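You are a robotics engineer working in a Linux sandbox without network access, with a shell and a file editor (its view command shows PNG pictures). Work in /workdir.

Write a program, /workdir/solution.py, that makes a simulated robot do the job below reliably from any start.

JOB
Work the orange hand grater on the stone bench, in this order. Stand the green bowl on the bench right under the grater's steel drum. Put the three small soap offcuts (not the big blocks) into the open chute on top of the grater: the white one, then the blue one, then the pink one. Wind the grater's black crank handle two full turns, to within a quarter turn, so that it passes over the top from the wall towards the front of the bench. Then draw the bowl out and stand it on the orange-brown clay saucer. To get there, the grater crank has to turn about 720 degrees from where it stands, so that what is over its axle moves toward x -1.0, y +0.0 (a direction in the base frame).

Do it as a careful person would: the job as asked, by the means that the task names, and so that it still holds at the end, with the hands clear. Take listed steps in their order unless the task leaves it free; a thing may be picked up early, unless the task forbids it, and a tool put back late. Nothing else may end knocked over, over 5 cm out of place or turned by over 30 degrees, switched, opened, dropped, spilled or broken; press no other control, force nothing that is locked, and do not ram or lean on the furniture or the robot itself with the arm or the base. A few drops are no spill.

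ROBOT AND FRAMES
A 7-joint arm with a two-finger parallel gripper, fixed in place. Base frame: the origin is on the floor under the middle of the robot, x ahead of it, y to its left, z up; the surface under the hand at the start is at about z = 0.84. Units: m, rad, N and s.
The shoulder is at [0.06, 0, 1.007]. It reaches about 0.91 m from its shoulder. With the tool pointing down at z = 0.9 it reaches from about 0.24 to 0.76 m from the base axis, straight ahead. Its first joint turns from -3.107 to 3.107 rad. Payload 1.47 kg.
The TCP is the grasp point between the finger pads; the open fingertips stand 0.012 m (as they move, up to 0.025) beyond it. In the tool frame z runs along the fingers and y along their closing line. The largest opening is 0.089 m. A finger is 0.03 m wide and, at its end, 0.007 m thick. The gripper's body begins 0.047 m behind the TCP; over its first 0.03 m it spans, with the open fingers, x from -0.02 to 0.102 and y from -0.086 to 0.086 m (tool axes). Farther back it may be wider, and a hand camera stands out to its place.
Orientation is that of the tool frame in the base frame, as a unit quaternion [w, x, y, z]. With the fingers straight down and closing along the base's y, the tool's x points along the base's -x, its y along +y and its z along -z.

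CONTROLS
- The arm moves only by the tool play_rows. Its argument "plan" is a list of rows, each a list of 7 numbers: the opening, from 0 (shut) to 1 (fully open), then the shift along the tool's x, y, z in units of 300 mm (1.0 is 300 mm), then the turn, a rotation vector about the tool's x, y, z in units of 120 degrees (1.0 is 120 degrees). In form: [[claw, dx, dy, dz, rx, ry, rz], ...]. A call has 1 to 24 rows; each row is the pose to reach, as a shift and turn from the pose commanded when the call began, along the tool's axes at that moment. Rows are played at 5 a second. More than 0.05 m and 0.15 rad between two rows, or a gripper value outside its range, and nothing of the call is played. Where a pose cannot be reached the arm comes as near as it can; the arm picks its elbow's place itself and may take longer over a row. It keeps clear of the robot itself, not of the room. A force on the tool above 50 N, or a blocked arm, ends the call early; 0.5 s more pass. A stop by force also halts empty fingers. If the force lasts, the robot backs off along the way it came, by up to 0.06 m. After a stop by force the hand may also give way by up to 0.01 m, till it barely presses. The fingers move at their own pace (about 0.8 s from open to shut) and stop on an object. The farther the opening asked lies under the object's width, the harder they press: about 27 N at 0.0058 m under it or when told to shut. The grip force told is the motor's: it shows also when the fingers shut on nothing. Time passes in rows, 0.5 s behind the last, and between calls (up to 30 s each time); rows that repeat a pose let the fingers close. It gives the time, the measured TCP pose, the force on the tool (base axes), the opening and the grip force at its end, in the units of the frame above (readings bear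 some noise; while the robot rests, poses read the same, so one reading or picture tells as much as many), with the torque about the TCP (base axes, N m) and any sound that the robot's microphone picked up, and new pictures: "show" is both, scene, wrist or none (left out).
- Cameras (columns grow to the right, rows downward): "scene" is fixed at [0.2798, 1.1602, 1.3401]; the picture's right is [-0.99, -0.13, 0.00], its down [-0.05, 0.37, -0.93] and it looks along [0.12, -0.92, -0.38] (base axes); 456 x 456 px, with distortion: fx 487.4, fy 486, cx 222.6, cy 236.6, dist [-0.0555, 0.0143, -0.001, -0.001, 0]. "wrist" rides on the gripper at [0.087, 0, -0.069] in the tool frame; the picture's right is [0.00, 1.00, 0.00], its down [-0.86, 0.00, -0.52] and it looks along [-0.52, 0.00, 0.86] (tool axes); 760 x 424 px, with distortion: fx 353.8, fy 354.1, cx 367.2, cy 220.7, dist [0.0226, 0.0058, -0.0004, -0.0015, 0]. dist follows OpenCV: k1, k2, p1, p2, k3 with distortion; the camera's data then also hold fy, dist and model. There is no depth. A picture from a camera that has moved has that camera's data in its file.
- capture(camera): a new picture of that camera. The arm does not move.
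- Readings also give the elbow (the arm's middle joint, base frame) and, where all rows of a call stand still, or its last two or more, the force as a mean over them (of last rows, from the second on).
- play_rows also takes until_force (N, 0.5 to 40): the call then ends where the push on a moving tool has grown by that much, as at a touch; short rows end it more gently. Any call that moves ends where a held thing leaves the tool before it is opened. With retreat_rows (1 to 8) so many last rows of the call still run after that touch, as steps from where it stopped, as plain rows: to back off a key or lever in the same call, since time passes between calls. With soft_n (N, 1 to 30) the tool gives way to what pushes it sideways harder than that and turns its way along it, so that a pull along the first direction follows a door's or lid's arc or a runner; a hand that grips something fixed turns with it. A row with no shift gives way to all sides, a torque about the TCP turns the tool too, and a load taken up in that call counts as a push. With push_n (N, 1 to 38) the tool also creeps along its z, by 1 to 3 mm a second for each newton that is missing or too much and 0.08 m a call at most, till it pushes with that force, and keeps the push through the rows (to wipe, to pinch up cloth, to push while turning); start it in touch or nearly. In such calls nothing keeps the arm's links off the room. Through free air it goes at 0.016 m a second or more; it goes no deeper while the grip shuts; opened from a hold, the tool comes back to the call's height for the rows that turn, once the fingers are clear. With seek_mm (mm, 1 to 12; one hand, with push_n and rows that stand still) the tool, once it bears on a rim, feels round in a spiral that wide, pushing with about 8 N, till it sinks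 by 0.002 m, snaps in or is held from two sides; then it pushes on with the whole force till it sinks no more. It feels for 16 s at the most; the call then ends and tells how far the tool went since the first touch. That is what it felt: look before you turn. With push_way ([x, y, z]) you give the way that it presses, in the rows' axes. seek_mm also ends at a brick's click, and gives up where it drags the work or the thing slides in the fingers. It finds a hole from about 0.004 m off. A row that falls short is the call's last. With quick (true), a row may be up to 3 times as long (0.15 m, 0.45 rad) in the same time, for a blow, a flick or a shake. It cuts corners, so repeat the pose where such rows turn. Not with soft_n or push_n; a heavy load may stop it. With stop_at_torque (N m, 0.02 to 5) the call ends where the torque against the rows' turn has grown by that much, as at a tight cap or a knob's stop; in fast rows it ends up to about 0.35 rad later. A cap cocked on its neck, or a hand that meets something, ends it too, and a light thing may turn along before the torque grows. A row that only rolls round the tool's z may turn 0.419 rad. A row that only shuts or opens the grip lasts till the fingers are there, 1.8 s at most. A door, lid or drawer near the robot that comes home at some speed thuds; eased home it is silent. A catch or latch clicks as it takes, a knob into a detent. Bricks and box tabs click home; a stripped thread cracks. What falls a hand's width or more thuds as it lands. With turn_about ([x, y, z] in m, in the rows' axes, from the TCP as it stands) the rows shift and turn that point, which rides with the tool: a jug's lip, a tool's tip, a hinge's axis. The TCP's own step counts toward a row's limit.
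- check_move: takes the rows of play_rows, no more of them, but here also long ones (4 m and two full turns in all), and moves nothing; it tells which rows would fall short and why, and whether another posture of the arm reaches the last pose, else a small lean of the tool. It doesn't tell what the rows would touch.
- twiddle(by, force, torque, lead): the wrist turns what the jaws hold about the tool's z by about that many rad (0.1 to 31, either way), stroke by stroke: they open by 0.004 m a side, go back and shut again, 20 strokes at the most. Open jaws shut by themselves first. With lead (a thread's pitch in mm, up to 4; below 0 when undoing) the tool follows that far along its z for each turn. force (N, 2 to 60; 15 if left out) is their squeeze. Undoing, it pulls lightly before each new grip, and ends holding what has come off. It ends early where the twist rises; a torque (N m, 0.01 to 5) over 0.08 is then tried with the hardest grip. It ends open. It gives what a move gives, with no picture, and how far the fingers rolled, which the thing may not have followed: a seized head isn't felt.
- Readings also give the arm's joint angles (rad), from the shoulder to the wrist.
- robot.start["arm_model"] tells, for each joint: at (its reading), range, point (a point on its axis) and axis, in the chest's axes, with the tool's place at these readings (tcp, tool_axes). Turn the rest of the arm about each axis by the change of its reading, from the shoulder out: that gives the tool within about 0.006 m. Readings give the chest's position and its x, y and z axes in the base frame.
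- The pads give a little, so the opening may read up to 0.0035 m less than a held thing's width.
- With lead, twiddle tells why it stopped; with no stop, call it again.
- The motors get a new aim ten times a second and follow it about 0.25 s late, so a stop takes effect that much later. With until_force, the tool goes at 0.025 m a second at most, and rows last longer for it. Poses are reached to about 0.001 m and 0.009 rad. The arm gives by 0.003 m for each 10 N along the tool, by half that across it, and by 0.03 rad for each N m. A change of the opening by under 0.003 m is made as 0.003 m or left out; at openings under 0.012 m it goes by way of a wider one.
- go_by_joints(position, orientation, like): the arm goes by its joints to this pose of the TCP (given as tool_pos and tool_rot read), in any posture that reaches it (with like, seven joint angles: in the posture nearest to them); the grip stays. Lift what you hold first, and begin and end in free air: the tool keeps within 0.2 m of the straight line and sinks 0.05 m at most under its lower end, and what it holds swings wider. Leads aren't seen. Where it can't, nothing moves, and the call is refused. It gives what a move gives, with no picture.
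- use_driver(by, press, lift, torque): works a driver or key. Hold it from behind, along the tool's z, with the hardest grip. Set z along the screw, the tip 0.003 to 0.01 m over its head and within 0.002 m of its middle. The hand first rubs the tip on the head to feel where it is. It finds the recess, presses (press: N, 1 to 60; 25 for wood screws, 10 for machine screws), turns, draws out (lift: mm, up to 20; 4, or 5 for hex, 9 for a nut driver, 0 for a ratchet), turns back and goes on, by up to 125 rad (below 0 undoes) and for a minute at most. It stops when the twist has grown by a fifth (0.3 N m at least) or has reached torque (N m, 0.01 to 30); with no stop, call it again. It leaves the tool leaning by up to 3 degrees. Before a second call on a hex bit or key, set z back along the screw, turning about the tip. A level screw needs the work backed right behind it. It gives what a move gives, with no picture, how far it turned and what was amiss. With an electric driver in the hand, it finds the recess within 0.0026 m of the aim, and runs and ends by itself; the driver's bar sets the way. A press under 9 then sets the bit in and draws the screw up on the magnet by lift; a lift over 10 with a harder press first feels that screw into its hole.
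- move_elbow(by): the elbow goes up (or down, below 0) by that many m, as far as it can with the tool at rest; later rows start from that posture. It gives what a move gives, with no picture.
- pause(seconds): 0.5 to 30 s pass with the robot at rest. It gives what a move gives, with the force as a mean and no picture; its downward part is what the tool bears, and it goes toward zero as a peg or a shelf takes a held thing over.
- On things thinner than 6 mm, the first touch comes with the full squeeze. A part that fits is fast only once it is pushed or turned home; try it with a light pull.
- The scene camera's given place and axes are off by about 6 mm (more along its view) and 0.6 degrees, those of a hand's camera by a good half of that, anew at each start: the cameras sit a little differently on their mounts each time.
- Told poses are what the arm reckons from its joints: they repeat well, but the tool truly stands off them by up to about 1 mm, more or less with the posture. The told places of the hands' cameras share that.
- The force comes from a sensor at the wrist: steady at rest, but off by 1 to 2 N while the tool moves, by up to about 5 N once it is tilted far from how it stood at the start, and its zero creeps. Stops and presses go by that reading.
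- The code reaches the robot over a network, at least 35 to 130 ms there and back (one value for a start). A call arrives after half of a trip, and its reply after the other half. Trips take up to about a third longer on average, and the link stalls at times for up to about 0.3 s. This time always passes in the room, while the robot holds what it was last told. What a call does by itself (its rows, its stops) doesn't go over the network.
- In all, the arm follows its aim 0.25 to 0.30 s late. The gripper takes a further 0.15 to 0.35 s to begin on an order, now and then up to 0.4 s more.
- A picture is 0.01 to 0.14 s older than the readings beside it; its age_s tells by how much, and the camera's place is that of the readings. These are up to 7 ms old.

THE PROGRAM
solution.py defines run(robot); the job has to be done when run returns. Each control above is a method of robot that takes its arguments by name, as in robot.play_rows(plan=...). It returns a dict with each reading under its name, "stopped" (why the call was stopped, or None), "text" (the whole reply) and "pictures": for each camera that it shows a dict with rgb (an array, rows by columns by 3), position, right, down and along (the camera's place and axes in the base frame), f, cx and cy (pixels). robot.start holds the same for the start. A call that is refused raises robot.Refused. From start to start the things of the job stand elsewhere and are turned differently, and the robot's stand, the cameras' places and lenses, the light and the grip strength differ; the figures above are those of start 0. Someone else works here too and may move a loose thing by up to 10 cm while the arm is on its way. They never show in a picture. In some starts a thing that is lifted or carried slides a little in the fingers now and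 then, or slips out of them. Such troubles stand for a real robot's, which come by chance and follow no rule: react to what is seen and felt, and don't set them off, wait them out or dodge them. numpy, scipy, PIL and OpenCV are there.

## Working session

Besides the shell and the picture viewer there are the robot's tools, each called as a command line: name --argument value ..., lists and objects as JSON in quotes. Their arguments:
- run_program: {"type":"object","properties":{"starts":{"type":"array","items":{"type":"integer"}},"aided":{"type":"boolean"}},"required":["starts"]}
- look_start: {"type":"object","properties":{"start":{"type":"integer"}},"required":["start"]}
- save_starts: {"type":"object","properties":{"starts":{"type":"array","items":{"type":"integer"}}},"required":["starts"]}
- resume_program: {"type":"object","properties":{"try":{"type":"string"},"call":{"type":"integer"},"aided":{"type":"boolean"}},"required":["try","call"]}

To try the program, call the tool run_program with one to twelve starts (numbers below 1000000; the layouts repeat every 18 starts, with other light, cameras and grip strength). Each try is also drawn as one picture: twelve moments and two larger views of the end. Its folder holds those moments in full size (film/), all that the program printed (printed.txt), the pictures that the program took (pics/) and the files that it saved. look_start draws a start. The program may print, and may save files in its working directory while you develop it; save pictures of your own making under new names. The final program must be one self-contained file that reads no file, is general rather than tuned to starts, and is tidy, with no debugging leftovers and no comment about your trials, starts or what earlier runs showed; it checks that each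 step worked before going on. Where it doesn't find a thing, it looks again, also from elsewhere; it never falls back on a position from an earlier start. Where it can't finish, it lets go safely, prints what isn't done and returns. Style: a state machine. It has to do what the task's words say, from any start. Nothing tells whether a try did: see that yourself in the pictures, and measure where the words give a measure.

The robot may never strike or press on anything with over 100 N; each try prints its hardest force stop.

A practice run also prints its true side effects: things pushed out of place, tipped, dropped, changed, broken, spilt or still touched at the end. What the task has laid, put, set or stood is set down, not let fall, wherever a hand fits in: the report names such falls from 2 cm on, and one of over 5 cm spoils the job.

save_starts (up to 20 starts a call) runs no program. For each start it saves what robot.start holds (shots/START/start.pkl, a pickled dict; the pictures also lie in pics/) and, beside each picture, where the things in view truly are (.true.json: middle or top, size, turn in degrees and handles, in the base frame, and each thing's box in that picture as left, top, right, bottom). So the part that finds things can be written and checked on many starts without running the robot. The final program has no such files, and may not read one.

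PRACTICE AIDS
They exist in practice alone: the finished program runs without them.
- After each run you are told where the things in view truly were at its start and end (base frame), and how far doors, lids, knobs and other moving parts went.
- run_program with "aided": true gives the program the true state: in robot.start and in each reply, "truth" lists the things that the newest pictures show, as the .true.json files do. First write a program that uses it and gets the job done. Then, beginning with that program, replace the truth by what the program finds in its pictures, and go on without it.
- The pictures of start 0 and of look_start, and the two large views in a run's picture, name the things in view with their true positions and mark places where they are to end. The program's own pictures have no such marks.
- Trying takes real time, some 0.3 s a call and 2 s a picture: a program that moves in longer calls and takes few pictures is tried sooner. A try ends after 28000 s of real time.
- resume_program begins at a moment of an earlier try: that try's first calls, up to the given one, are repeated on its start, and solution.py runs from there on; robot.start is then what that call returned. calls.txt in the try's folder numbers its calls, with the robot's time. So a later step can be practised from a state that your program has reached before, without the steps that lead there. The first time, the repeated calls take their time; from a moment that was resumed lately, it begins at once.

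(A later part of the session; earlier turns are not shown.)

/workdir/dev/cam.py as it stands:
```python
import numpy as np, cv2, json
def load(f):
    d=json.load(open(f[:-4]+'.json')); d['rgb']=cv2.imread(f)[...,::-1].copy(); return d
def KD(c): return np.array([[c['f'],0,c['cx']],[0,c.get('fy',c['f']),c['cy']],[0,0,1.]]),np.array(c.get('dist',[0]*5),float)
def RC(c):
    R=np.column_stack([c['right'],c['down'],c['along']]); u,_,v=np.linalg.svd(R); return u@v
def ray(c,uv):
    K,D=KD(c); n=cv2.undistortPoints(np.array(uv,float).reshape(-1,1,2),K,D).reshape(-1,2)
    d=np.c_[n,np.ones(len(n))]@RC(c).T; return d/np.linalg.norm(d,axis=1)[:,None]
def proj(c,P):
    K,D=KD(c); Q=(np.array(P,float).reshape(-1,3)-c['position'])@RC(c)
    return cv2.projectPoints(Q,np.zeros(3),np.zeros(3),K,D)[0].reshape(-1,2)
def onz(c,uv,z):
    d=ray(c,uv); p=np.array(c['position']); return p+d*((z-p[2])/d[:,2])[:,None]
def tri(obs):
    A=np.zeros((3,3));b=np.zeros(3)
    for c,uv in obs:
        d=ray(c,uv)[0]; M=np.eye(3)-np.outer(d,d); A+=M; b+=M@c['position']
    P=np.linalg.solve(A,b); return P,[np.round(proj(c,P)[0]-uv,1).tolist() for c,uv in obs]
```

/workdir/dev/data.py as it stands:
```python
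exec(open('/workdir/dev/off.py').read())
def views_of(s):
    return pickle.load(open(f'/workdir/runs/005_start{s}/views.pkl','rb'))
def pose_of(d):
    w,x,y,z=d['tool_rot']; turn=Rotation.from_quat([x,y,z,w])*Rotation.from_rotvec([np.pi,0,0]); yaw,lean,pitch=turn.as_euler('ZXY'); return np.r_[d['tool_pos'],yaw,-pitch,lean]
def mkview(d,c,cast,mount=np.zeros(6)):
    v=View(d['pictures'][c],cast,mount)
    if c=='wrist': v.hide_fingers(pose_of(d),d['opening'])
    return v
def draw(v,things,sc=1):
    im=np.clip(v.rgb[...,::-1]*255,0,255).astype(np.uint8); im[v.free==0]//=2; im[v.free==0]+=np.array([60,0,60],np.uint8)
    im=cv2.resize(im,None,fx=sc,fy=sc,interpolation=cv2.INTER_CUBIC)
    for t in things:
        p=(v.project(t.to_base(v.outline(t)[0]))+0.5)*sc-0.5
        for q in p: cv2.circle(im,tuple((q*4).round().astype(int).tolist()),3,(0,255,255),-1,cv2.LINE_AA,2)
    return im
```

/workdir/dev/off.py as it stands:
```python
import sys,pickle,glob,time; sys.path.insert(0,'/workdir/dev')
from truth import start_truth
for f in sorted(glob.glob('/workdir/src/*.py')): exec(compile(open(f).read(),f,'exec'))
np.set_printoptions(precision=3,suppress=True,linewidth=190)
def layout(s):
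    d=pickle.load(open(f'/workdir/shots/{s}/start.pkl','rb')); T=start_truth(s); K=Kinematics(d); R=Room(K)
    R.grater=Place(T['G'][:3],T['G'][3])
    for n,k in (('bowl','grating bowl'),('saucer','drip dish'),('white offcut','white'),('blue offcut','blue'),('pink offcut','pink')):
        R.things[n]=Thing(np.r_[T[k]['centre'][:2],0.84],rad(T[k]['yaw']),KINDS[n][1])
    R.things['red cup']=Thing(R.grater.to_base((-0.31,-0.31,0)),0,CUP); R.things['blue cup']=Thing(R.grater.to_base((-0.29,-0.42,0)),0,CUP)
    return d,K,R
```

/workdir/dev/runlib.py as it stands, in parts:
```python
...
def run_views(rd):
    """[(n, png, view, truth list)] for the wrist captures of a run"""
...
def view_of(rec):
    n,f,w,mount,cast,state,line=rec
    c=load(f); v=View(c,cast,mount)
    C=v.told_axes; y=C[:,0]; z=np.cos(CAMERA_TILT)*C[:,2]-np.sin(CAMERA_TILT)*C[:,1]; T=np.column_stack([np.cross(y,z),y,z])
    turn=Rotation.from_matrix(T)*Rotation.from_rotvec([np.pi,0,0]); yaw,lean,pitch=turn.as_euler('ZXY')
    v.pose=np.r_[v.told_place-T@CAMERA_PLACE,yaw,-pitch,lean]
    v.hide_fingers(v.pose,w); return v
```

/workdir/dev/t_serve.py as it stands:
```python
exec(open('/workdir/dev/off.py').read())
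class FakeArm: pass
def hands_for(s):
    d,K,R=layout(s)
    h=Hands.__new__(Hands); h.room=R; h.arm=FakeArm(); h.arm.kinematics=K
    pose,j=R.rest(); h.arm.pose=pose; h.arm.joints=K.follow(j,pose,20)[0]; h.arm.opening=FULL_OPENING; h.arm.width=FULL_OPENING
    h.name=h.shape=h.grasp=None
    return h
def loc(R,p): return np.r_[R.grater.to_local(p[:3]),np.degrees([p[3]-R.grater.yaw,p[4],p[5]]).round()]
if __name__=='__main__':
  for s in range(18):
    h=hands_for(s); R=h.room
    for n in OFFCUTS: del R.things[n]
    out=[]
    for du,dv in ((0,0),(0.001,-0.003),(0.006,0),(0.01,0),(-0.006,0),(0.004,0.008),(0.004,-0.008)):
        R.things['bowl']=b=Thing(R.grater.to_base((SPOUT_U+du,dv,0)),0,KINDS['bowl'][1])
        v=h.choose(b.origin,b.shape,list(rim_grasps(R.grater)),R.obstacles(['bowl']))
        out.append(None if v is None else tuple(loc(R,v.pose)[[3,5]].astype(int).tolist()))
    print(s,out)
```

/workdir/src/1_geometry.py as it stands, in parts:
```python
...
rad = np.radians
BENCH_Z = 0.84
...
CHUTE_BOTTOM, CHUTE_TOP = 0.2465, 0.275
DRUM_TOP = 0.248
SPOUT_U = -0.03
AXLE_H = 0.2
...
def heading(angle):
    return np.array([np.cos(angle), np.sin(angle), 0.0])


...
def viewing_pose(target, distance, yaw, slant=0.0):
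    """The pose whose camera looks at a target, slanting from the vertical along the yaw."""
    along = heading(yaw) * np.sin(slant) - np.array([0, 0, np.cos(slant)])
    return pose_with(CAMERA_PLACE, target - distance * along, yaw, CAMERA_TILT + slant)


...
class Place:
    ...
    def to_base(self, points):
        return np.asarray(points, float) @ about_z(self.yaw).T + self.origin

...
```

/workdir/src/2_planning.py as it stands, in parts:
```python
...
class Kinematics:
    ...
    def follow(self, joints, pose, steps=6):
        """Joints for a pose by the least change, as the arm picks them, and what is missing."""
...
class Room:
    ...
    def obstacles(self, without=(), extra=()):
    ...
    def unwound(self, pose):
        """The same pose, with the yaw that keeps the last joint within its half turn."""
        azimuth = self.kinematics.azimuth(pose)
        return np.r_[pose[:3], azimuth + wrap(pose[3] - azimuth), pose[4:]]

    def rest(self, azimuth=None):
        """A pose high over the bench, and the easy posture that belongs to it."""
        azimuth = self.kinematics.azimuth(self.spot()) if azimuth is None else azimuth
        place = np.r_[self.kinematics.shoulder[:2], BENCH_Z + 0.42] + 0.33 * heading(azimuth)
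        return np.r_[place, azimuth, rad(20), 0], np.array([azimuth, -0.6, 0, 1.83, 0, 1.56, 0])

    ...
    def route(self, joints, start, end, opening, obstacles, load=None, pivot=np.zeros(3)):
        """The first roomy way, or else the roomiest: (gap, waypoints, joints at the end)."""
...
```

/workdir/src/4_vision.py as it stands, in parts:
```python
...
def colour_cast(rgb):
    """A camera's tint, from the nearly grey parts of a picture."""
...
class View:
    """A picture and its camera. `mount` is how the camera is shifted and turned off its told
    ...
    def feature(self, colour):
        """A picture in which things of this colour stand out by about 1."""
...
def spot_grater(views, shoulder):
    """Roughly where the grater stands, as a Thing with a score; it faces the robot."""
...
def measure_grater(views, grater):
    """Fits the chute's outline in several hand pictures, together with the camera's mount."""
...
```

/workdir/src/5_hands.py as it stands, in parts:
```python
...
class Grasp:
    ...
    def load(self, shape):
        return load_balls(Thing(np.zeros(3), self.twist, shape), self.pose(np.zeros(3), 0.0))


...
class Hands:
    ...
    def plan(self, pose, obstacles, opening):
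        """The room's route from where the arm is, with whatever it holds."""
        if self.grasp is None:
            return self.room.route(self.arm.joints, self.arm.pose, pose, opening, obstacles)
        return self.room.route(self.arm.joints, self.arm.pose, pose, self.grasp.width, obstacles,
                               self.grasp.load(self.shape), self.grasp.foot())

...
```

run_program --starts '[44,45,48,49,51,53]' --aided true

```text
start 44: the program ran to its end; ended at 695 s after 336 calls; force stops 0; side effects: none; picture: runs/018_start44/film.png
truly, at the start (base frame, m): grating bowl middle [0.357, 0.21, 0.87], turned 106.0 degrees; grater bowl spot top [0.646, 0.17, 0.84], turned 90.0 degrees; soap offcut middle [0.579, 0.241, 0.848], turned 112.0 degrees; grater chute top [0.676, 0.17, 1.089], turned 90.0 degrees; soap offcut middle [0.387, 0.065, 0.849], turned -10.0 degrees; soap offcut middle [0.407, -0.045, 0.851], turned -103.0 degrees; grater crank middle [0.68, 0.162, 1.04], turned to -0.0 degrees (shut 0.0, open 360.0); drip dish middle [0.368, 0.435, 0.847], turned 127.0 degrees
truly, at the end (base frame, m): grating bowl middle [0.369, 0.437, 0.874], turned 113.0 degrees; grater bowl spot top [0.646, 0.17, 0.84], turned 90.0 degrees; soap offcut middle [0.665, 0.136, 1.096], turned 0.0 degrees; soap offcut middle [0.665, 0.171, 1.097], turned -180.0 degrees; grater crank middle [0.68, 0.162, 1.04], turned to 720.2 degrees (shut 0.0, open 360.0); drip dish middle [0.368, 0.435, 0.847], turned 127.0 degrees; doser gate lever middle [0.659, -0.115, 1.092], turned to -0.0 degrees (shut 0.0, open 60.0); powder pot middle [0.366, -0.14, 0.88], turned 90.0 degrees
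truly, parts that move: grater crank turns from 0 (shut) to 360 (open) degrees: -0 at the start, -0 to 720.2 on the way, 720.2 at the end; doser gate lever turns from 0 (shut) to 60 (open) degrees: -0 at the start, -0 to -0 on the way, -0 at the end; doser lever turns from 0 (shut) to 46 (open) degrees: -0 at the start, -0 to -0 on the way, -0 at the end; soap press lever turns from 0 (shut) to 82 (open) degrees: -0 at the start, -0 to -0 on the way, -0 at the end; melter valve turns from 0 (shut) to 90 (open) degrees: 0 at the start, 0 to 0 on the way, 0 at the end; right soap bench drawer slides from 0 (shut) to 321 (open) mm: 0 at the start, 0 to 0 on the way, 0 at the end
make_room: the fingers didn't close on the white offcut as they should
feed: stopped in row 14: the held thing left the tool; the commanded pose is now the measured one
feed: stopped in row 14: the held thing left the tool; the commanded pose is now the measured one
The job is done.

start 45: the program ran to its end; ended at 567 s after 273 calls; force stops 0; side effects: none; picture: runs/018_start45/film.png
truly, at the start (base frame, m): grating bowl middle [0.54, 0.098, 0.87], turned 138.0 degrees; grater bowl spot top [0.577, -0.266, 0.84], turned 45.0 degrees; soap offcut middle [0.654, -0.005, 0.848], turned -82.0 degrees; grater chute top [0.598, -0.287, 1.089], turned 45.0 degrees; soap offcut middle [0.297, -0.088, 0.849], turned 68.0 degrees; soap offcut middle [0.65, -0.265, 0.851], turned -103.0 degrees; grater crank middle [0.596, -0.296, 1.04], turned to -0.0 degrees (shut 0.0, open 360.0); drip dish middle [0.722, 0.235, 0.847], turned -125.0 degrees; doser gate lever middle [0.384, -0.476, 1.092], turned to -0.0 degrees (shut 0.0, open 60.0)
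truly, at the end (base frame, m): grating bowl middle [0.725, 0.235, 0.874], turned 143.0 degrees; grater bowl spot top [0.577, -0.266, 0.84], turned 45.0 degrees; soap offcut middle [0.566, -0.304, 1.096], turned 135.0 degrees; soap offcut middle [0.591, -0.279, 1.097], turned -45.0 degrees; grater crank middle [0.596, -0.296, 1.04], turned to 719.0 degrees (shut 0.0, open 360.0); drip dish middle [0.722, 0.235, 0.847], turned -125.0 degrees; doser gate lever middle [0.384, -0.476, 1.092], turned to -0.0 degrees (shut 0.0, open 60.0)
truly, parts that move: grater crank turns from 0 (shut) to 360 (open) degrees: -0 at the start, -0 to 719 on the way, 719 at the end; doser gate lever turns from 0 (shut) to 60 (open) degrees: -0 at the start, -0 to -0 on the way, -0 at the end; doser lever turns from 0 (shut) to 46 (open) degrees: -0 at the start, -0 to -0 on the way, -0 at the end; soap press lever turns from 0 (shut) to 82 (open) degrees: -0 at the start, -0 to -0 on the way, -0 at the end; melter valve turns from 0 (shut) to 90 (open) degrees: 0 at the start, 0 to 0 on the way, 0 at the end; right soap bench drawer slides from 0 (shut) to 321 (open) mm: 0 at the start, 0 to 0 on the way, 0 at the end; middle soap bench drawer slides from 0 (shut) to 321 (open) mm: 0 at the start, 0 to 0 on the way, 0 at the end
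feed: the fingers didn't close on the white offcut as they should
The job is done.

start 48: the program ran to its end; ended at 860 s after 444 calls; force stops 0; side effects: none; picture: runs/018_start48/film.png
truly, at the start (base frame, m): grating bowl middle [0.362, 0.157, 0.87], turned -65.0 degrees; grater bowl spot top [0.646, 0.22, 0.84], turned 90.0 degrees; soap offcut middle [0.555, 0.105, 0.848], turned 87.0 degrees; grater chute top [0.676, 0.22, 1.089], turned 90.0 degrees; soap offcut middle [0.318, 0.016, 0.849], turned 123.0 degrees; soap offcut middle [0.567, 0.208, 0.851], turned -70.0 degrees; grater crank middle [0.68, 0.212, 1.04], turned to -0.0 degrees (shut 0.0, open 360.0); drip dish middle [0.428, 0.408, 0.847], turned -84.0 degrees
truly, at the end (base frame, m): grating bowl middle [0.426, 0.411, 0.874], turned -38.0 degrees; grater bowl spot top [0.646, 0.22, 0.84], turned 90.0 degrees; soap offcut middle [0.665, 0.186, 1.096], turned 0.0 degrees; soap offcut middle [0.665, 0.221, 1.098], turned 0.0 degrees; grater crank middle [0.68, 0.212, 1.04], turned to 719.7 degrees (shut 0.0, open 360.0); drip dish middle [0.428, 0.408, 0.847], turned -84.0 degrees; doser gate lever middle [0.659, -0.065, 1.092], turned to -0.0 degrees (shut 0.0, open 60.0); powder pot middle [0.366, -0.09, 0.88], turned 90.0 degrees
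truly, parts that move: grater crank turns from 0 (shut) to 360 (open) degrees: -0 at the start, -0 to 719.7 on the way, 719.7 at the end; doser gate lever turns from 0 (shut) to 60 (open) degrees: -0 at the start, -0 to -0 on the way, -0 at the end; doser lever turns from 0 (shut) to 46 (open) degrees: -0 at the start, -0 to -0 on the way, -0 at the end; soap press lever turns from 0 (shut) to 82 (open) degrees: -0 at the start, -0 to -0 on the way, -0 at the end; melter valve turns from 0 (shut) to 90 (open) degrees: 0 at the start, 0 to 0 on the way, 0 at the end; right soap bench drawer slides from 0 (shut) to 321 (open) mm: 0 at the start, 0 to 0 on the way, 0 at the end; middle soap bench drawer slides from 0 (shut) to 321 (open) mm: 0 at the start, 0 to 0 on the way, 0 at the end
place_bowl: the fingers didn't close on the bowl as they should
feed: stopped in row 4: the held thing left the tool; the commanded pose is now the measured one
feed: stopped in row 5: the held thing left the tool; the commanded pose is now the measured one
feed: stopped in row 3: the held thing left the tool; the commanded pose is now the measured one
feed: stopped in row 6: the held thing left the tool; the commanded pose is now the measured one
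The job is done.

start 49: the program ran to its end; ended at 512 s after 242 calls; force stops 0; side effects: none; picture: runs/018_start49/film.png
truly, at the start (base frame, m): grating bowl middle [0.376, 0.409, 0.87], turned 180.0 degrees; grater bowl spot top [0.646, 0.22, 0.84], turned 90.0 degrees; soap offcut middle [0.586, 0.171, 0.848], turned -112.0 degrees; grater chute top [0.676, 0.22, 1.089], turned 90.0 degrees; soap offcut middle [0.308, 0.041, 0.849], turned -3.0 degrees; soap offcut middle [0.517, 0.242, 0.851], turned -52.0 degrees; grater crank middle [0.68, 0.212, 1.04], turned to -0.0 degrees (shut 0.0, open 360.0); drip dish middle [0.534, 0.44, 0.847], turned 90.0 degrees
truly, at the end (base frame, m): grating bowl middle [0.537, 0.441, 0.874], turned -180.0 degrees; grater bowl spot top [0.646, 0.22, 0.84], turned 90.0 degrees; soap offcut middle [0.665, 0.221, 1.097], turned 0.0 degrees; grater crank middle [0.68, 0.212, 1.04], turned to 719.8 degrees (shut 0.0, open 360.0); drip dish middle [0.534, 0.44, 0.847], turned 90.0 degrees; doser gate lever middle [0.659, -0.065, 1.092], turned to -0.0 degrees (shut 0.0, open 60.0); powder pot middle [0.366, -0.09, 0.88], turned 90.0 degrees
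truly, parts that move: grater crank turns from 0 (shut) to 360 (open) degrees: -0 at the start, -0 to 719.8 on the way, 719.8 at the end; doser gate lever turns from 0 (shut) to 60 (open) degrees: -0 at the start, -0 to -0 on the way, -0 at the end; doser lever turns from 0 (shut) to 46 (open) degrees: -0 at the start, -0 to -0 on the way, -0 at the end; soap press lever turns from 0 (shut) to 82 (open) degrees: -0 at the start, -0 to -0 on the way, -0 at the end; melter valve turns from 0 (shut) to 90 (open) degrees: 0 at the start, 0 to 0 on the way, 0 at the end; right soap bench drawer slides from 0 (shut) to 321 (open) mm: 0 at the start, 0 to 0 on the way, 0 at the end; middle soap bench drawer slides from 0 (shut) to 321 (open) mm: 0 at the start, 0 to 0 on the way, 0 at the end
The job is done.

start 51: the program ran to its end; ended at 754 s after 358 calls; force stops 0; side effects: none; picture: runs/018_start51/film.png
truly, at the start (base frame, m): grating bowl middle [0.414, 0.203, 0.87], turned 139.0 degrees; grater bowl spot top [0.646, 0.27, 0.84], turned 90.0 degrees; soap offcut middle [0.49, 0.559, 0.848], turned -135.0 degrees; grater chute top [0.676, 0.27, 1.089], turned 90.0 degrees; soap offcut middle [0.447, 0.016, 0.849], turned -9.0 degrees; soap offcut middle [0.63, -0.122, 0.851], turned -155.0 degrees; grater crank middle [0.68, 0.262, 1.04], turned to -0.0 degrees (shut 0.0, open 360.0); drip dish middle [0.39, 0.42, 0.847], turned -73.0 degrees
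truly, at the end (base frame, m): grating bowl middle [0.649, 0.272, 0.87], turned 140.0 degrees; soap offcut middle [0.506, 0.531, 0.848], turned -129.0 degrees; soap offcut middle [0.447, 0.016, 0.849], turned -9.0 degrees; soap offcut middle [0.503, 0.33, 0.851], turned -169.0 degrees; grater crank middle [0.68, 0.262, 1.04], turned to -0.0 degrees (shut 0.0, open 360.0); drip dish middle [0.39, 0.42, 0.847], turned -73.0 degrees; doser gate lever middle [0.659, -0.015, 1.092], turned to -0.0 degrees (shut 0.0, open 60.0)
truly, parts that move: grater crank turns from 0 (shut) to 360 (open) degrees: -0 at the start, -0 to -0 on the way, -0 at the end; doser gate lever turns from 0 (shut) to 60 (open) degrees: -0 at the start, -0 to -0 on the way, -0 at the end; doser lever turns from 0 (shut) to 46 (open) degrees: -0 at the start, -0 to -0 on the way, -0 at the end; soap press lever turns from 0 (shut) to 82 (open) degrees: -0 at the start, -0 to -0 on the way, -0 at the end; melter valve turns from 0 (shut) to 90 (open) degrees: 0 at the start, 0 to 0 on the way, 0 at the end; right soap bench drawer slides from 0 (shut) to 321 (open) mm: 0 at the start, 0 to 0 on the way, 0 at the end; clay filter tap turns from 0 (shut) to 90 (open) degrees: 0 at the start, 0 to 0 on the way, 0 at the end
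Not done: the white offcut into the chute; the blue offcut into the chute; the pink offcut into the chute; two turns of the crank; the bowl onto the saucer

start 53: the program ran to its end; ended at 714 s after 341 calls; force stops 0; side effects: none; picture: runs/018_start53/film.png
truly, at the start (base frame, m): grating bowl middle [0.264, -0.115, 0.87], turned -41.0 degrees; grater bowl spot top [0.506, -0.266, 0.84], turned 45.0 degrees; soap offcut middle [0.711, -0.168, 0.848], turned 114.0 degrees; grater chute top [0.527, -0.287, 1.089], turned 45.0 degrees; soap offcut middle [0.167, -0.347, 0.849], turned -103.0 degrees; soap offcut middle [0.161, -0.441, 0.851], turned -51.0 degrees; grater crank middle [0.525, -0.296, 1.04], turned to -0.0 degrees (shut 0.0, open 360.0); drip dish middle [0.473, 0.029, 0.847], turned 29.0 degrees; doser gate lever middle [0.314, -0.476, 1.092], turned to -0.0 degrees (shut 0.0, open 60.0); doser lever middle [0.29, -0.618, 1.203], turned to -0.0 degrees (shut 0.0, open 46.0)
truly, at the end (base frame, m): grating bowl middle [0.264, -0.115, 0.87], turned -41.0 degrees; grater bowl spot top [0.506, -0.266, 0.84], turned 45.0 degrees; soap offcut middle [0.711, -0.168, 0.848], turned 114.0 degrees; soap offcut middle [0.167, -0.347, 0.849], turned -103.0 degrees; soap offcut middle [0.161, -0.441, 0.851], turned -51.0 degrees; grater crank middle [0.525, -0.296, 1.04], turned to -0.0 degrees (shut 0.0, open 360.0); drip dish middle [0.473, 0.029, 0.847], turned 29.0 degrees
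truly, parts that move: grater crank turns from 0 (shut) to 360 (open) degrees: -0 at the start, -0 to -0 on the way, -0 at the end; doser gate lever turns from 0 (shut) to 60 (open) degrees: -0 at the start, -0 to -0 on the way, -0 at the end; doser lever turns from 0 (shut) to 46 (open) degrees: -0 at the start, -0 to -0 on the way, -0 at the end
find_grater: the grater can't be seen
find_grater: the grater can't be seen
find_grater: the grater can't be seen
find_grater: the grater can't be seen
find_grater: the grater can't be seen
find_grater: the grater can't be seen
find_grater: the grater can't be seen
find_grater: the grater can't be seen
find_grater: the grater can't be seen
find_grater: the grater can't be seen
find_grater: the grater can't be seen
find_grater: the grater can't be seen
find_grater: the grater can't be seen
find_grater: the grater can't be seen
find_grater: the grater can't be seen
find_grater: the grater can't be seen
find_grater: the grater can't be seen
find_grater: the grater can't be seen
find_grater: the grater can't be seen
find_grater: the grater can't be seen
Not done: the bowl under the drum; the white offcut into the chute; the blue offcut into the chute; the pink offcut into the chute; two turns of the crank; the bowl onto the saucer
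```

```bash
cd /workdir; grep -n "^==\|^!!\|visit" runs/018_start51/log.txt | grep -v "travel\|== choose\|== rest" | sed -n 1,48p | sed 's/  */ /g' | cut -c1-130; python - <<'EOF'
from PIL import Image
import glob
fs=sorted(glob.glob('/workdir/runs/018_start53/pics/*.png'))[:6]; print(fs)
sc=[f for f in fs if 'scene' in f][0]; w=[f for f in fs if 'wrist' in f][2]
o=Image.new('RGB',(456+760,456)); o.paste(Image.open(sc),(0,0)); o.paste(Image.open(w),(456,0)); o.save('/workdir/dev/o.png')
EOF
```

```text
1:== find_grater
8:== inspect_grater
15:== read_crank
22:== survey
23:== survey
42:== make_room
48:== shift_offcut white offcut
49:== pick white offcut
57: visit [-0.187 0.288 0.03 45. 12. 0. ] open 0.058 door [-0.187 0.288 0.055] 0.5s
67:== put_aside
69: visit [-0.171 0.259 0.03 45. 12. 0. ] open 0.058 door [-0.171 0.259 0.055] 0.3s
72:== set_down
79: visit [-0.225 -0.254 0.027 -9. 0. 0. ] open 0.058 door [-0.225 -0.254 0.052] 0.2s
84:== shift_offcut pink offcut
85:== pick pink offcut
93: visit [ -0.049 -0.391 0.031 -156. -20. 0. ] open 0.058 door [-0.049 -0.391 0.056] 0.7s
103:== put_aside
105: visit [ -0.173 0.059 0.031 191. -20. 0. ] open 0.058 door [-0.173 0.059 0.056] 0.7s
111:== set_down
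117:== place_bowl
118:== pick_bowl
119:== pick bowl
129: visit [ -0.333 -0.067 0.064 90. 0. -22. ] open 0.027 door [-0.333 -0.067 0.089] 0.3s
140: visit [ -0.102 -0. 0.064 90. 0. -22. ] open 0.027 door [-0.162 -0. 0.089] 0.2s
143:== set_down
149:== bowl_is_placed 0.01
153:== feed
154:== pick white offcut
163:!! pick OutOfReach("the hand doesn't fit round the white offcut")
164:== make_room
167:== shift_offcut white offcut
168:== pick white offcut
175: visit [-0.171 0.259 0.03 45. 12. 0. ] open 0.058 door [-0.171 0.259 0.055] 0.6s
186:== put_aside
188: visit [-0.171 0.259 0.03 46. 12. 0. ] open 0.058 door [-0.171 0.259 0.055] 0.1s
191:== set_down
198: visit [-0.224 -0.254 0.027 -9. 0. 0. ] open 0.058 door [-0.224 -0.254 0.052] 0.1s
200: visit [-0.169 0.061 0.033 12. 0. 0. ] open 0.058 door [-0.169 0.061 0.058] 0.1s
201:== place_bowl
202:== feed
203:== pick white offcut
212:!! pick OutOfReach("the hand doesn't fit round the white offcut")
213:== make_room
216:== shift_offcut white offcut
217:== pick white offcut
224: visit [-0.171 0.259 0.03 46. 12. 0. ] open 0.058 door [-0.171 0.259 0.055] 0.5s
234:== put_aside
236: visit [-0.171 0.259 0.03 46. 12. 0. ] open 0.058 door [-0.171 0.259 0.055] 0.1s
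['/workdir/runs/018_start53/pics/000_scene.png', '/workdir/runs/018_start53/pics/000_wrist.png', '/workdir/runs/018_start53/pics/001_scene.png', '/workdir/runs/018_start53/pics/002_wrist.png', '/workdir/runs/018_start53/pics/007_wrist.png', '/workdir/runs/018_start53/pics/012_wrist.png']
```

View /workdir/dev/o.png

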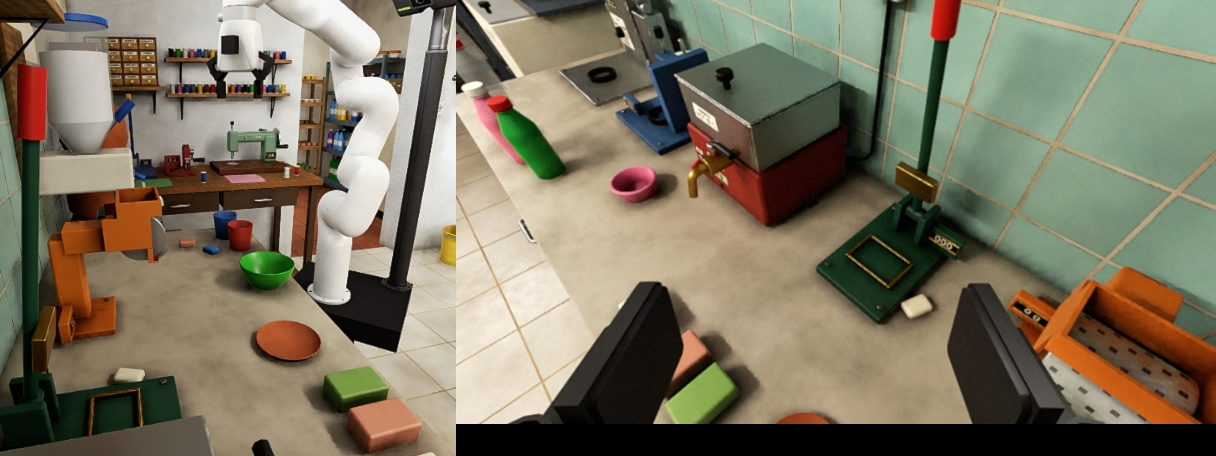

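```bash
cd /workdir && cat > /tmp/t7.py <<'EOF'
exec(open('/workdir/dev/runlib.py').read())
from PIL import Image, ImageDraw
rd='/workdir/runs/018_start53'
recs=run_views(rd); sc=load(rd+'/pics/001_scene.png'); scene=View(sc,colour_cast(sc['rgb'])); print(recs[0][4], colour_cast(sc['rgb']))
sh=np.array([0.06,0,1.007])
g=spot_grater([scene,view_of(recs[0])],sh); print('guess',g.origin,np.degrees(g.yaw),g.score)
outs=[]
for r in recs[1:4]:
    v=view_of(r)
    for ev in ([v,scene],[v]):
        s=spot_grater(ev,sh); m,_=measure_grater([v],s); print(r[0],s.origin,np.degrees(s.yaw),round(s.score,2),'->',m.origin,np.degrees(m.yaw).round(1),m.score)
v=view_of(recs[1])
o=Image.new('RGB',(1520,424)); o.paste(Image.open(recs[1][1]),(0,0)); o.paste(Image.fromarray((v.feature('orange')*255).astype(np.uint8)),(760,0)); o.save('/workdir/dev/o.png')
EOF
python /tmp/t7.py
```

```text
[1.14  1.026 0.832] [1.071 1.017 0.908]
guess [ 0.52 -0.28  0.84] -45.0 0.7323246951716138
6 [ 0.53 -0.27  0.84] -42.5 0.61 -> [ 0.53 -0.27  0.84] -42.5 0.0
6 [ 0.535 -0.28   0.84 ] -54.99999999999999 0.55 -> [ 0.535 -0.28   0.84 ] -55.0 0.0
10 [ 0.53 -0.27  0.84] -45.0 0.45 -> [ 0.53 -0.27  0.84] -45.0 0.0
10 [-0.24 -0.64  0.84] -65.0 0.69 -> [-0.245 -0.646  0.84 ] -47.3 0.421875
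13 [ 0.53 -0.27  0.84] -45.0 0.45 -> [ 0.53 -0.27  0.84] -45.0 0.0
13 [0.31  0.695 0.84 ] 122.49999999999999 0.65 -> [0.31  0.708 0.84 ] 134.3 0.3125
```

View /workdir/dev/o.png

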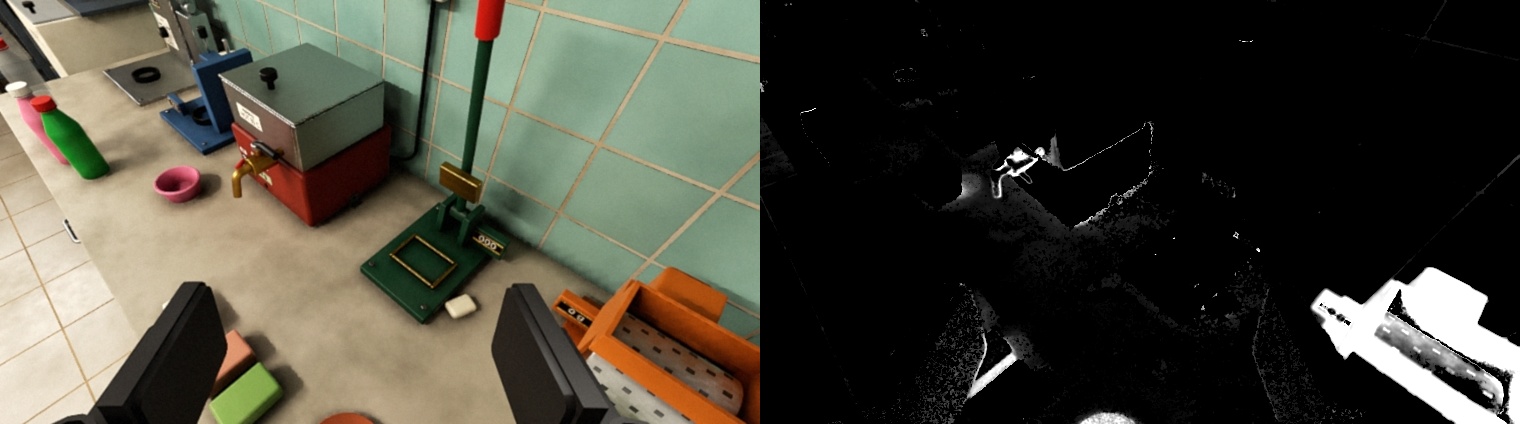

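```bash
cd /workdir && cat > /tmp/t8.py <<'EOF'
exec(open('/workdir/dev/t_serve.py').read().split("if __name__")[0])
d,K,R=layout(17); R.grater=None; R.things={}
for dist,slant,r in ((0.42,42,0.62),(0.40,32,0.62),(0.36,35,0.62),(0.38,38,0.66)):
    out=[]
    for az in rad([-90,-60,-45,-31,-20,0,25]):
        p,j=R.rest(az); j=K.follow(j,p,20)[0]
        t=np.r_[K.shoulder[:2],BENCH_Z+CHUTE_TOP]+r*heading(az); e=viewing_pose(t,dist,az,rad(slant))
        g,_,jj=R.route(j,p,e,0.089,R.obstacles()); out.append(f'{g:.3f}/{jj[1]:.2f}/{jj[5]:.2f}')
    print(dist,slant,r,np.linalg.norm(e[:2]-K.shoulder[:2]).round(2),round(e[2]-0.84,2),out)
S=[(0,0,CHUTE_TOP,*s) for s in ((0.38, 0, 38), (0.27, 50, 22), (0.23, 0, 8), (0.27, -40, 25))]+[(0,-0.1,AXLE_H,*s) for s in ((0.32, 0, 12), (0.33, 10, 32))]+[(SPOUT_U, 0, 0.03, 0.42, 0, 27)]+[(0,0,DRUM_TOP,*s) for s in ((0.19, 0, 0), (0.2, 0, 12), (0.24, 20, 20))]
S+=[(-0.24, 0, 0, 0.54, 0, -6), (-0.19, 0.3, 0, 0.42, 25, 12),
                  (-0.17, -0.27, 0, 0.46, -10, 8), (-0.02, 0, 0, 0.36, 0, 32),
                  (-0.12, 0.15, 0, 0.42, 0, -8), (-0.12, -0.2, 0, 0.42, 0, -8),
                  (0.02, 0.13, 0, 0.36, -25, 32), (0.02, -0.13, 0, 0.36, 25, 32),
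                  (0.02, -0.33, 0, 0.36, -15, 36), (-0.28, 0.05, 0, 0.33, 70, 0),
                  (-0.25, -0.3, 0, 0.33, -70, 0), (-0.15, 0.45, 0, 0.4, 45, 10),
                  (0.02, 0, 0, 0.34, 0, 42)]
for s in (0,3,4,5,7,9,10,15,17):
    h=hands_for(s); R=h.room; out=[]
    for u,v,hh,dist,turn,slant in S:
        pose=R.unwound(viewing_pose(R.grater.to_base((u,v,hh)),dist,R.grater.yaw+rad(turn),rad(slant)))
        g=h.plan(pose,R.obstacles(),0.089)[0]; out.append(f'{max(-9,min(20,1000*g)):3.0f}')
    print(f'{s:2d}',' '.join(out[:4]),'|',' '.join(out[4:6]),'|',out[6],'|',' '.join(out[7:10]),'|',' '.join(out[10:]))
EOF
python /tmp/t8.py; for r in 018_start44 018_start48; do grep -B7 "^!! travel\|^!! drop" runs/$r/log.txt | grep "^#" | grep -v capture | sed 's/ q\[[^]]*\]//; s/  */ /g' | cut -c1-110; echo; done
```

```text
0.42 42 0.62 0.38 0.48 ['0.079/-0.97/0.38', '0.010/-0.97/0.38', '-0.046/-0.97/0.38', '-0.022/-0.97/0.38', '0.023/-0.97/0.38', '0.079/-0.97/0.38', '0.079/-0.97/0.38']
0.4 32 0.62 0.43 0.51 ['0.125/-0.71/0.61', '0.029/-0.71/0.61', '0.002/-0.71/0.61', '0.011/-0.71/0.61', '0.038/-0.71/0.61', '0.102/-0.71/0.61', '0.127/-0.71/0.61']
0.36 35 0.62 0.44 0.46 ['0.099/-0.74/0.40', '0.025/-0.74/0.40', '-0.004/-0.74/0.40', '0.007/-0.74/0.40', '0.034/-0.74/0.40', '0.099/-0.74/0.40', '0.099/-0.74/0.40']
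0.38 38 0.66 0.46 0.47 ['0.101/-0.68/0.31', '0.028/-0.68/0.31', '0.008/-0.68/0.31', '0.017/-0.68/0.31', '0.037/-0.68/0.31', '0.101/-0.68/0.31', '0.101/-0.68/0.31']
 0  20  20  20  20 |  20  20 |  20 |  20  20  20 |  20  20  20   7  20  20  20  20  -9  20  20  20  -9
 3  -9  20  20  20 |  20  -9 |  -9 |  20  20  20 |  20  20  -9  -9  20  20  20  -0  -9  20  10  20  -9
 4  20  20  20  20 |  20  20 |  20 |  20  20  20 |  20  20  20  20  20  20  20  14  20  20  20  20  20
 5   0  20  20  20 |  20  20 |  -5 |  20  20  20 |  20  20  -9   1  20  20  20  20  -1  20  20  20  -3
 7  -9  20  20  20 |  20  -5 |  -9 |  20  20  20 |  20  20  -9  -9  20  20  20  10  -9  20  20  20  -9
 9  -9  20  20  20 |  20  -3 |  -9 |  20  20  20 |  20  20  -9  -9  20  20  20  19  -9  20  20  20  -9
10  -6  20  20  20 |  20   3 |  -9 |  20  20  20 |  20  20  -9  -8  20  20  20  20  -9  20  16  20  -9
15  20  20  20  -9 |  20  20 |  20 |  20  20  20 |  20  20  20   8  20  20  20  20  15  20  20  20  -9
17  -9  20  20  20 |  20  -9 |  -9 |  20  20  20 |  20  20  -9  -9  20  20  20  -0  -9  20  10  20  -9
#139 t320 n2 [-0.268 -0.211 0.078 77. -0. 0. ] w0.0580 F[-0.3 0.1 0.1] 
#140 t323 n12 [-0.267 -0.21 0.033 77. -0. -0. ] w0.0580 F[0.2 0. 0.2] 6.0 
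#141 t324 n2 [-0.267 -0.21 0.033 77. -0. -0. ] w0.0340 F[0. 0.1 0.2] 
#142 t326 n3 [-0.267 -0.21 0.059 77. 0. 0. ] w0.0340 F[ 0.1 0. -0.3] 
#143 t329 n19 [-0.088 -0.156 0.25 24. 14. 0. ] w0.0000 F[0.1 0.2 0.2] stopped in row 14: the held thing left t
#159 t354 n2 [-0.107 -0.158 0.078 29. 0. 0. ] w0.0575 F[0.2 0.4 0.3] 
#160 t357 n12 [-0.106 -0.16 0.033 29. -0. -0. ] w0.0575 F[0.1 0.3 0.5] 6.0 
#161 t358 n2 [-0.107 -0.16 0.034 29. -0. -0. ] w0.0340 F[0. 0.3 0.6] 
#162 t360 n3 [-0.107 -0.159 0.059 29. 0. 0. ] w0.0340 F[-0.4 -0.1 0. ] 
#163 t364 n14 [-0.008 -0.131 0.335 -0. 20. 0. ] w0.0000 F[-0.1 -0.2 0.6] stopped in row 14: the held thing lef

#125 t276 n2 [ -0.165 -0.243 0.078 -50. 0. -0. ] w0.0581 F[ 0. -0.4 0.6] 
#126 t280 n12 [ -0.163 -0.244 0.033 -50. 0. -0. ] w0.0581 F[-0.3 -0.2 0.2] 6.0 
#127 t282 n2 [ -0.163 -0.244 0.034 -51. 0. -0. ] w0.0340 F[ 0. -0.3 0.4] 
#128 t283 n3 [ -0.163 -0.245 0.059 -51. -0. 0. ] w0.0340 F[ 0.1 -0.4 0. ] 
#129 t285 n24 [ -0.163 -0.244 0.148 -51. -0. 0. ] w0.0233 F[ 0. -0.8 0.3] stopped in row 4: the held thing lef
#145 t314 n2 [ -0.161 -0.247 0.078 -59. 0. -0. ] w0.0585 F[-0.1 -0.4 0.2] 
#146 t317 n12 [ -0.161 -0.247 0.034 -59. -0. -0. ] w0.0585 F[ 0. -0.2 0.3] 6.0 
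#147 t319 n2 [ -0.162 -0.247 0.034 -59. -0. -0. ] w0.0340 F[-0.1 -0.4 0.5] 
#148 t320 n3 [ -0.162 -0.247 0.058 -59. -0. 0. ] w0.0340 F[ 0.2 -0.3 0.1] 
#149 t323 n24 [ -0.163 -0.247 0.159 -59. 0. 0. ] w0.0004 F[ 0. -0.3 0.3] stopped in row 5: the held thing left
#184 t381 n2 [ -0.16 -0.251 0.079 -36. 0. 0. ] w0.0577 F[ 0. -0.4 0.3] 
#185 t384 n12 [ -0.16 -0.251 0.033 -36. 0. 0. ] w0.0577 F[-0.1 -0.1 0.3] 6.0 
#186 t386 n2 [ -0.16 -0.251 0.033 -36. 0. 0. ] w0.0340 F[0.1 0. 0.5] 
#187 t387 n3 [ -0.16 -0.251 0.059 -36. -1. 0. ] w0.0340 F[-0.3 -0.4 -0.3] 
#188 t390 n24 [ -0.16 -0.251 0.188 -36. -1. 0. ] w0.0000 F[-0.3 -0.1 0.5] stopped in row 6: the held thing lef
```

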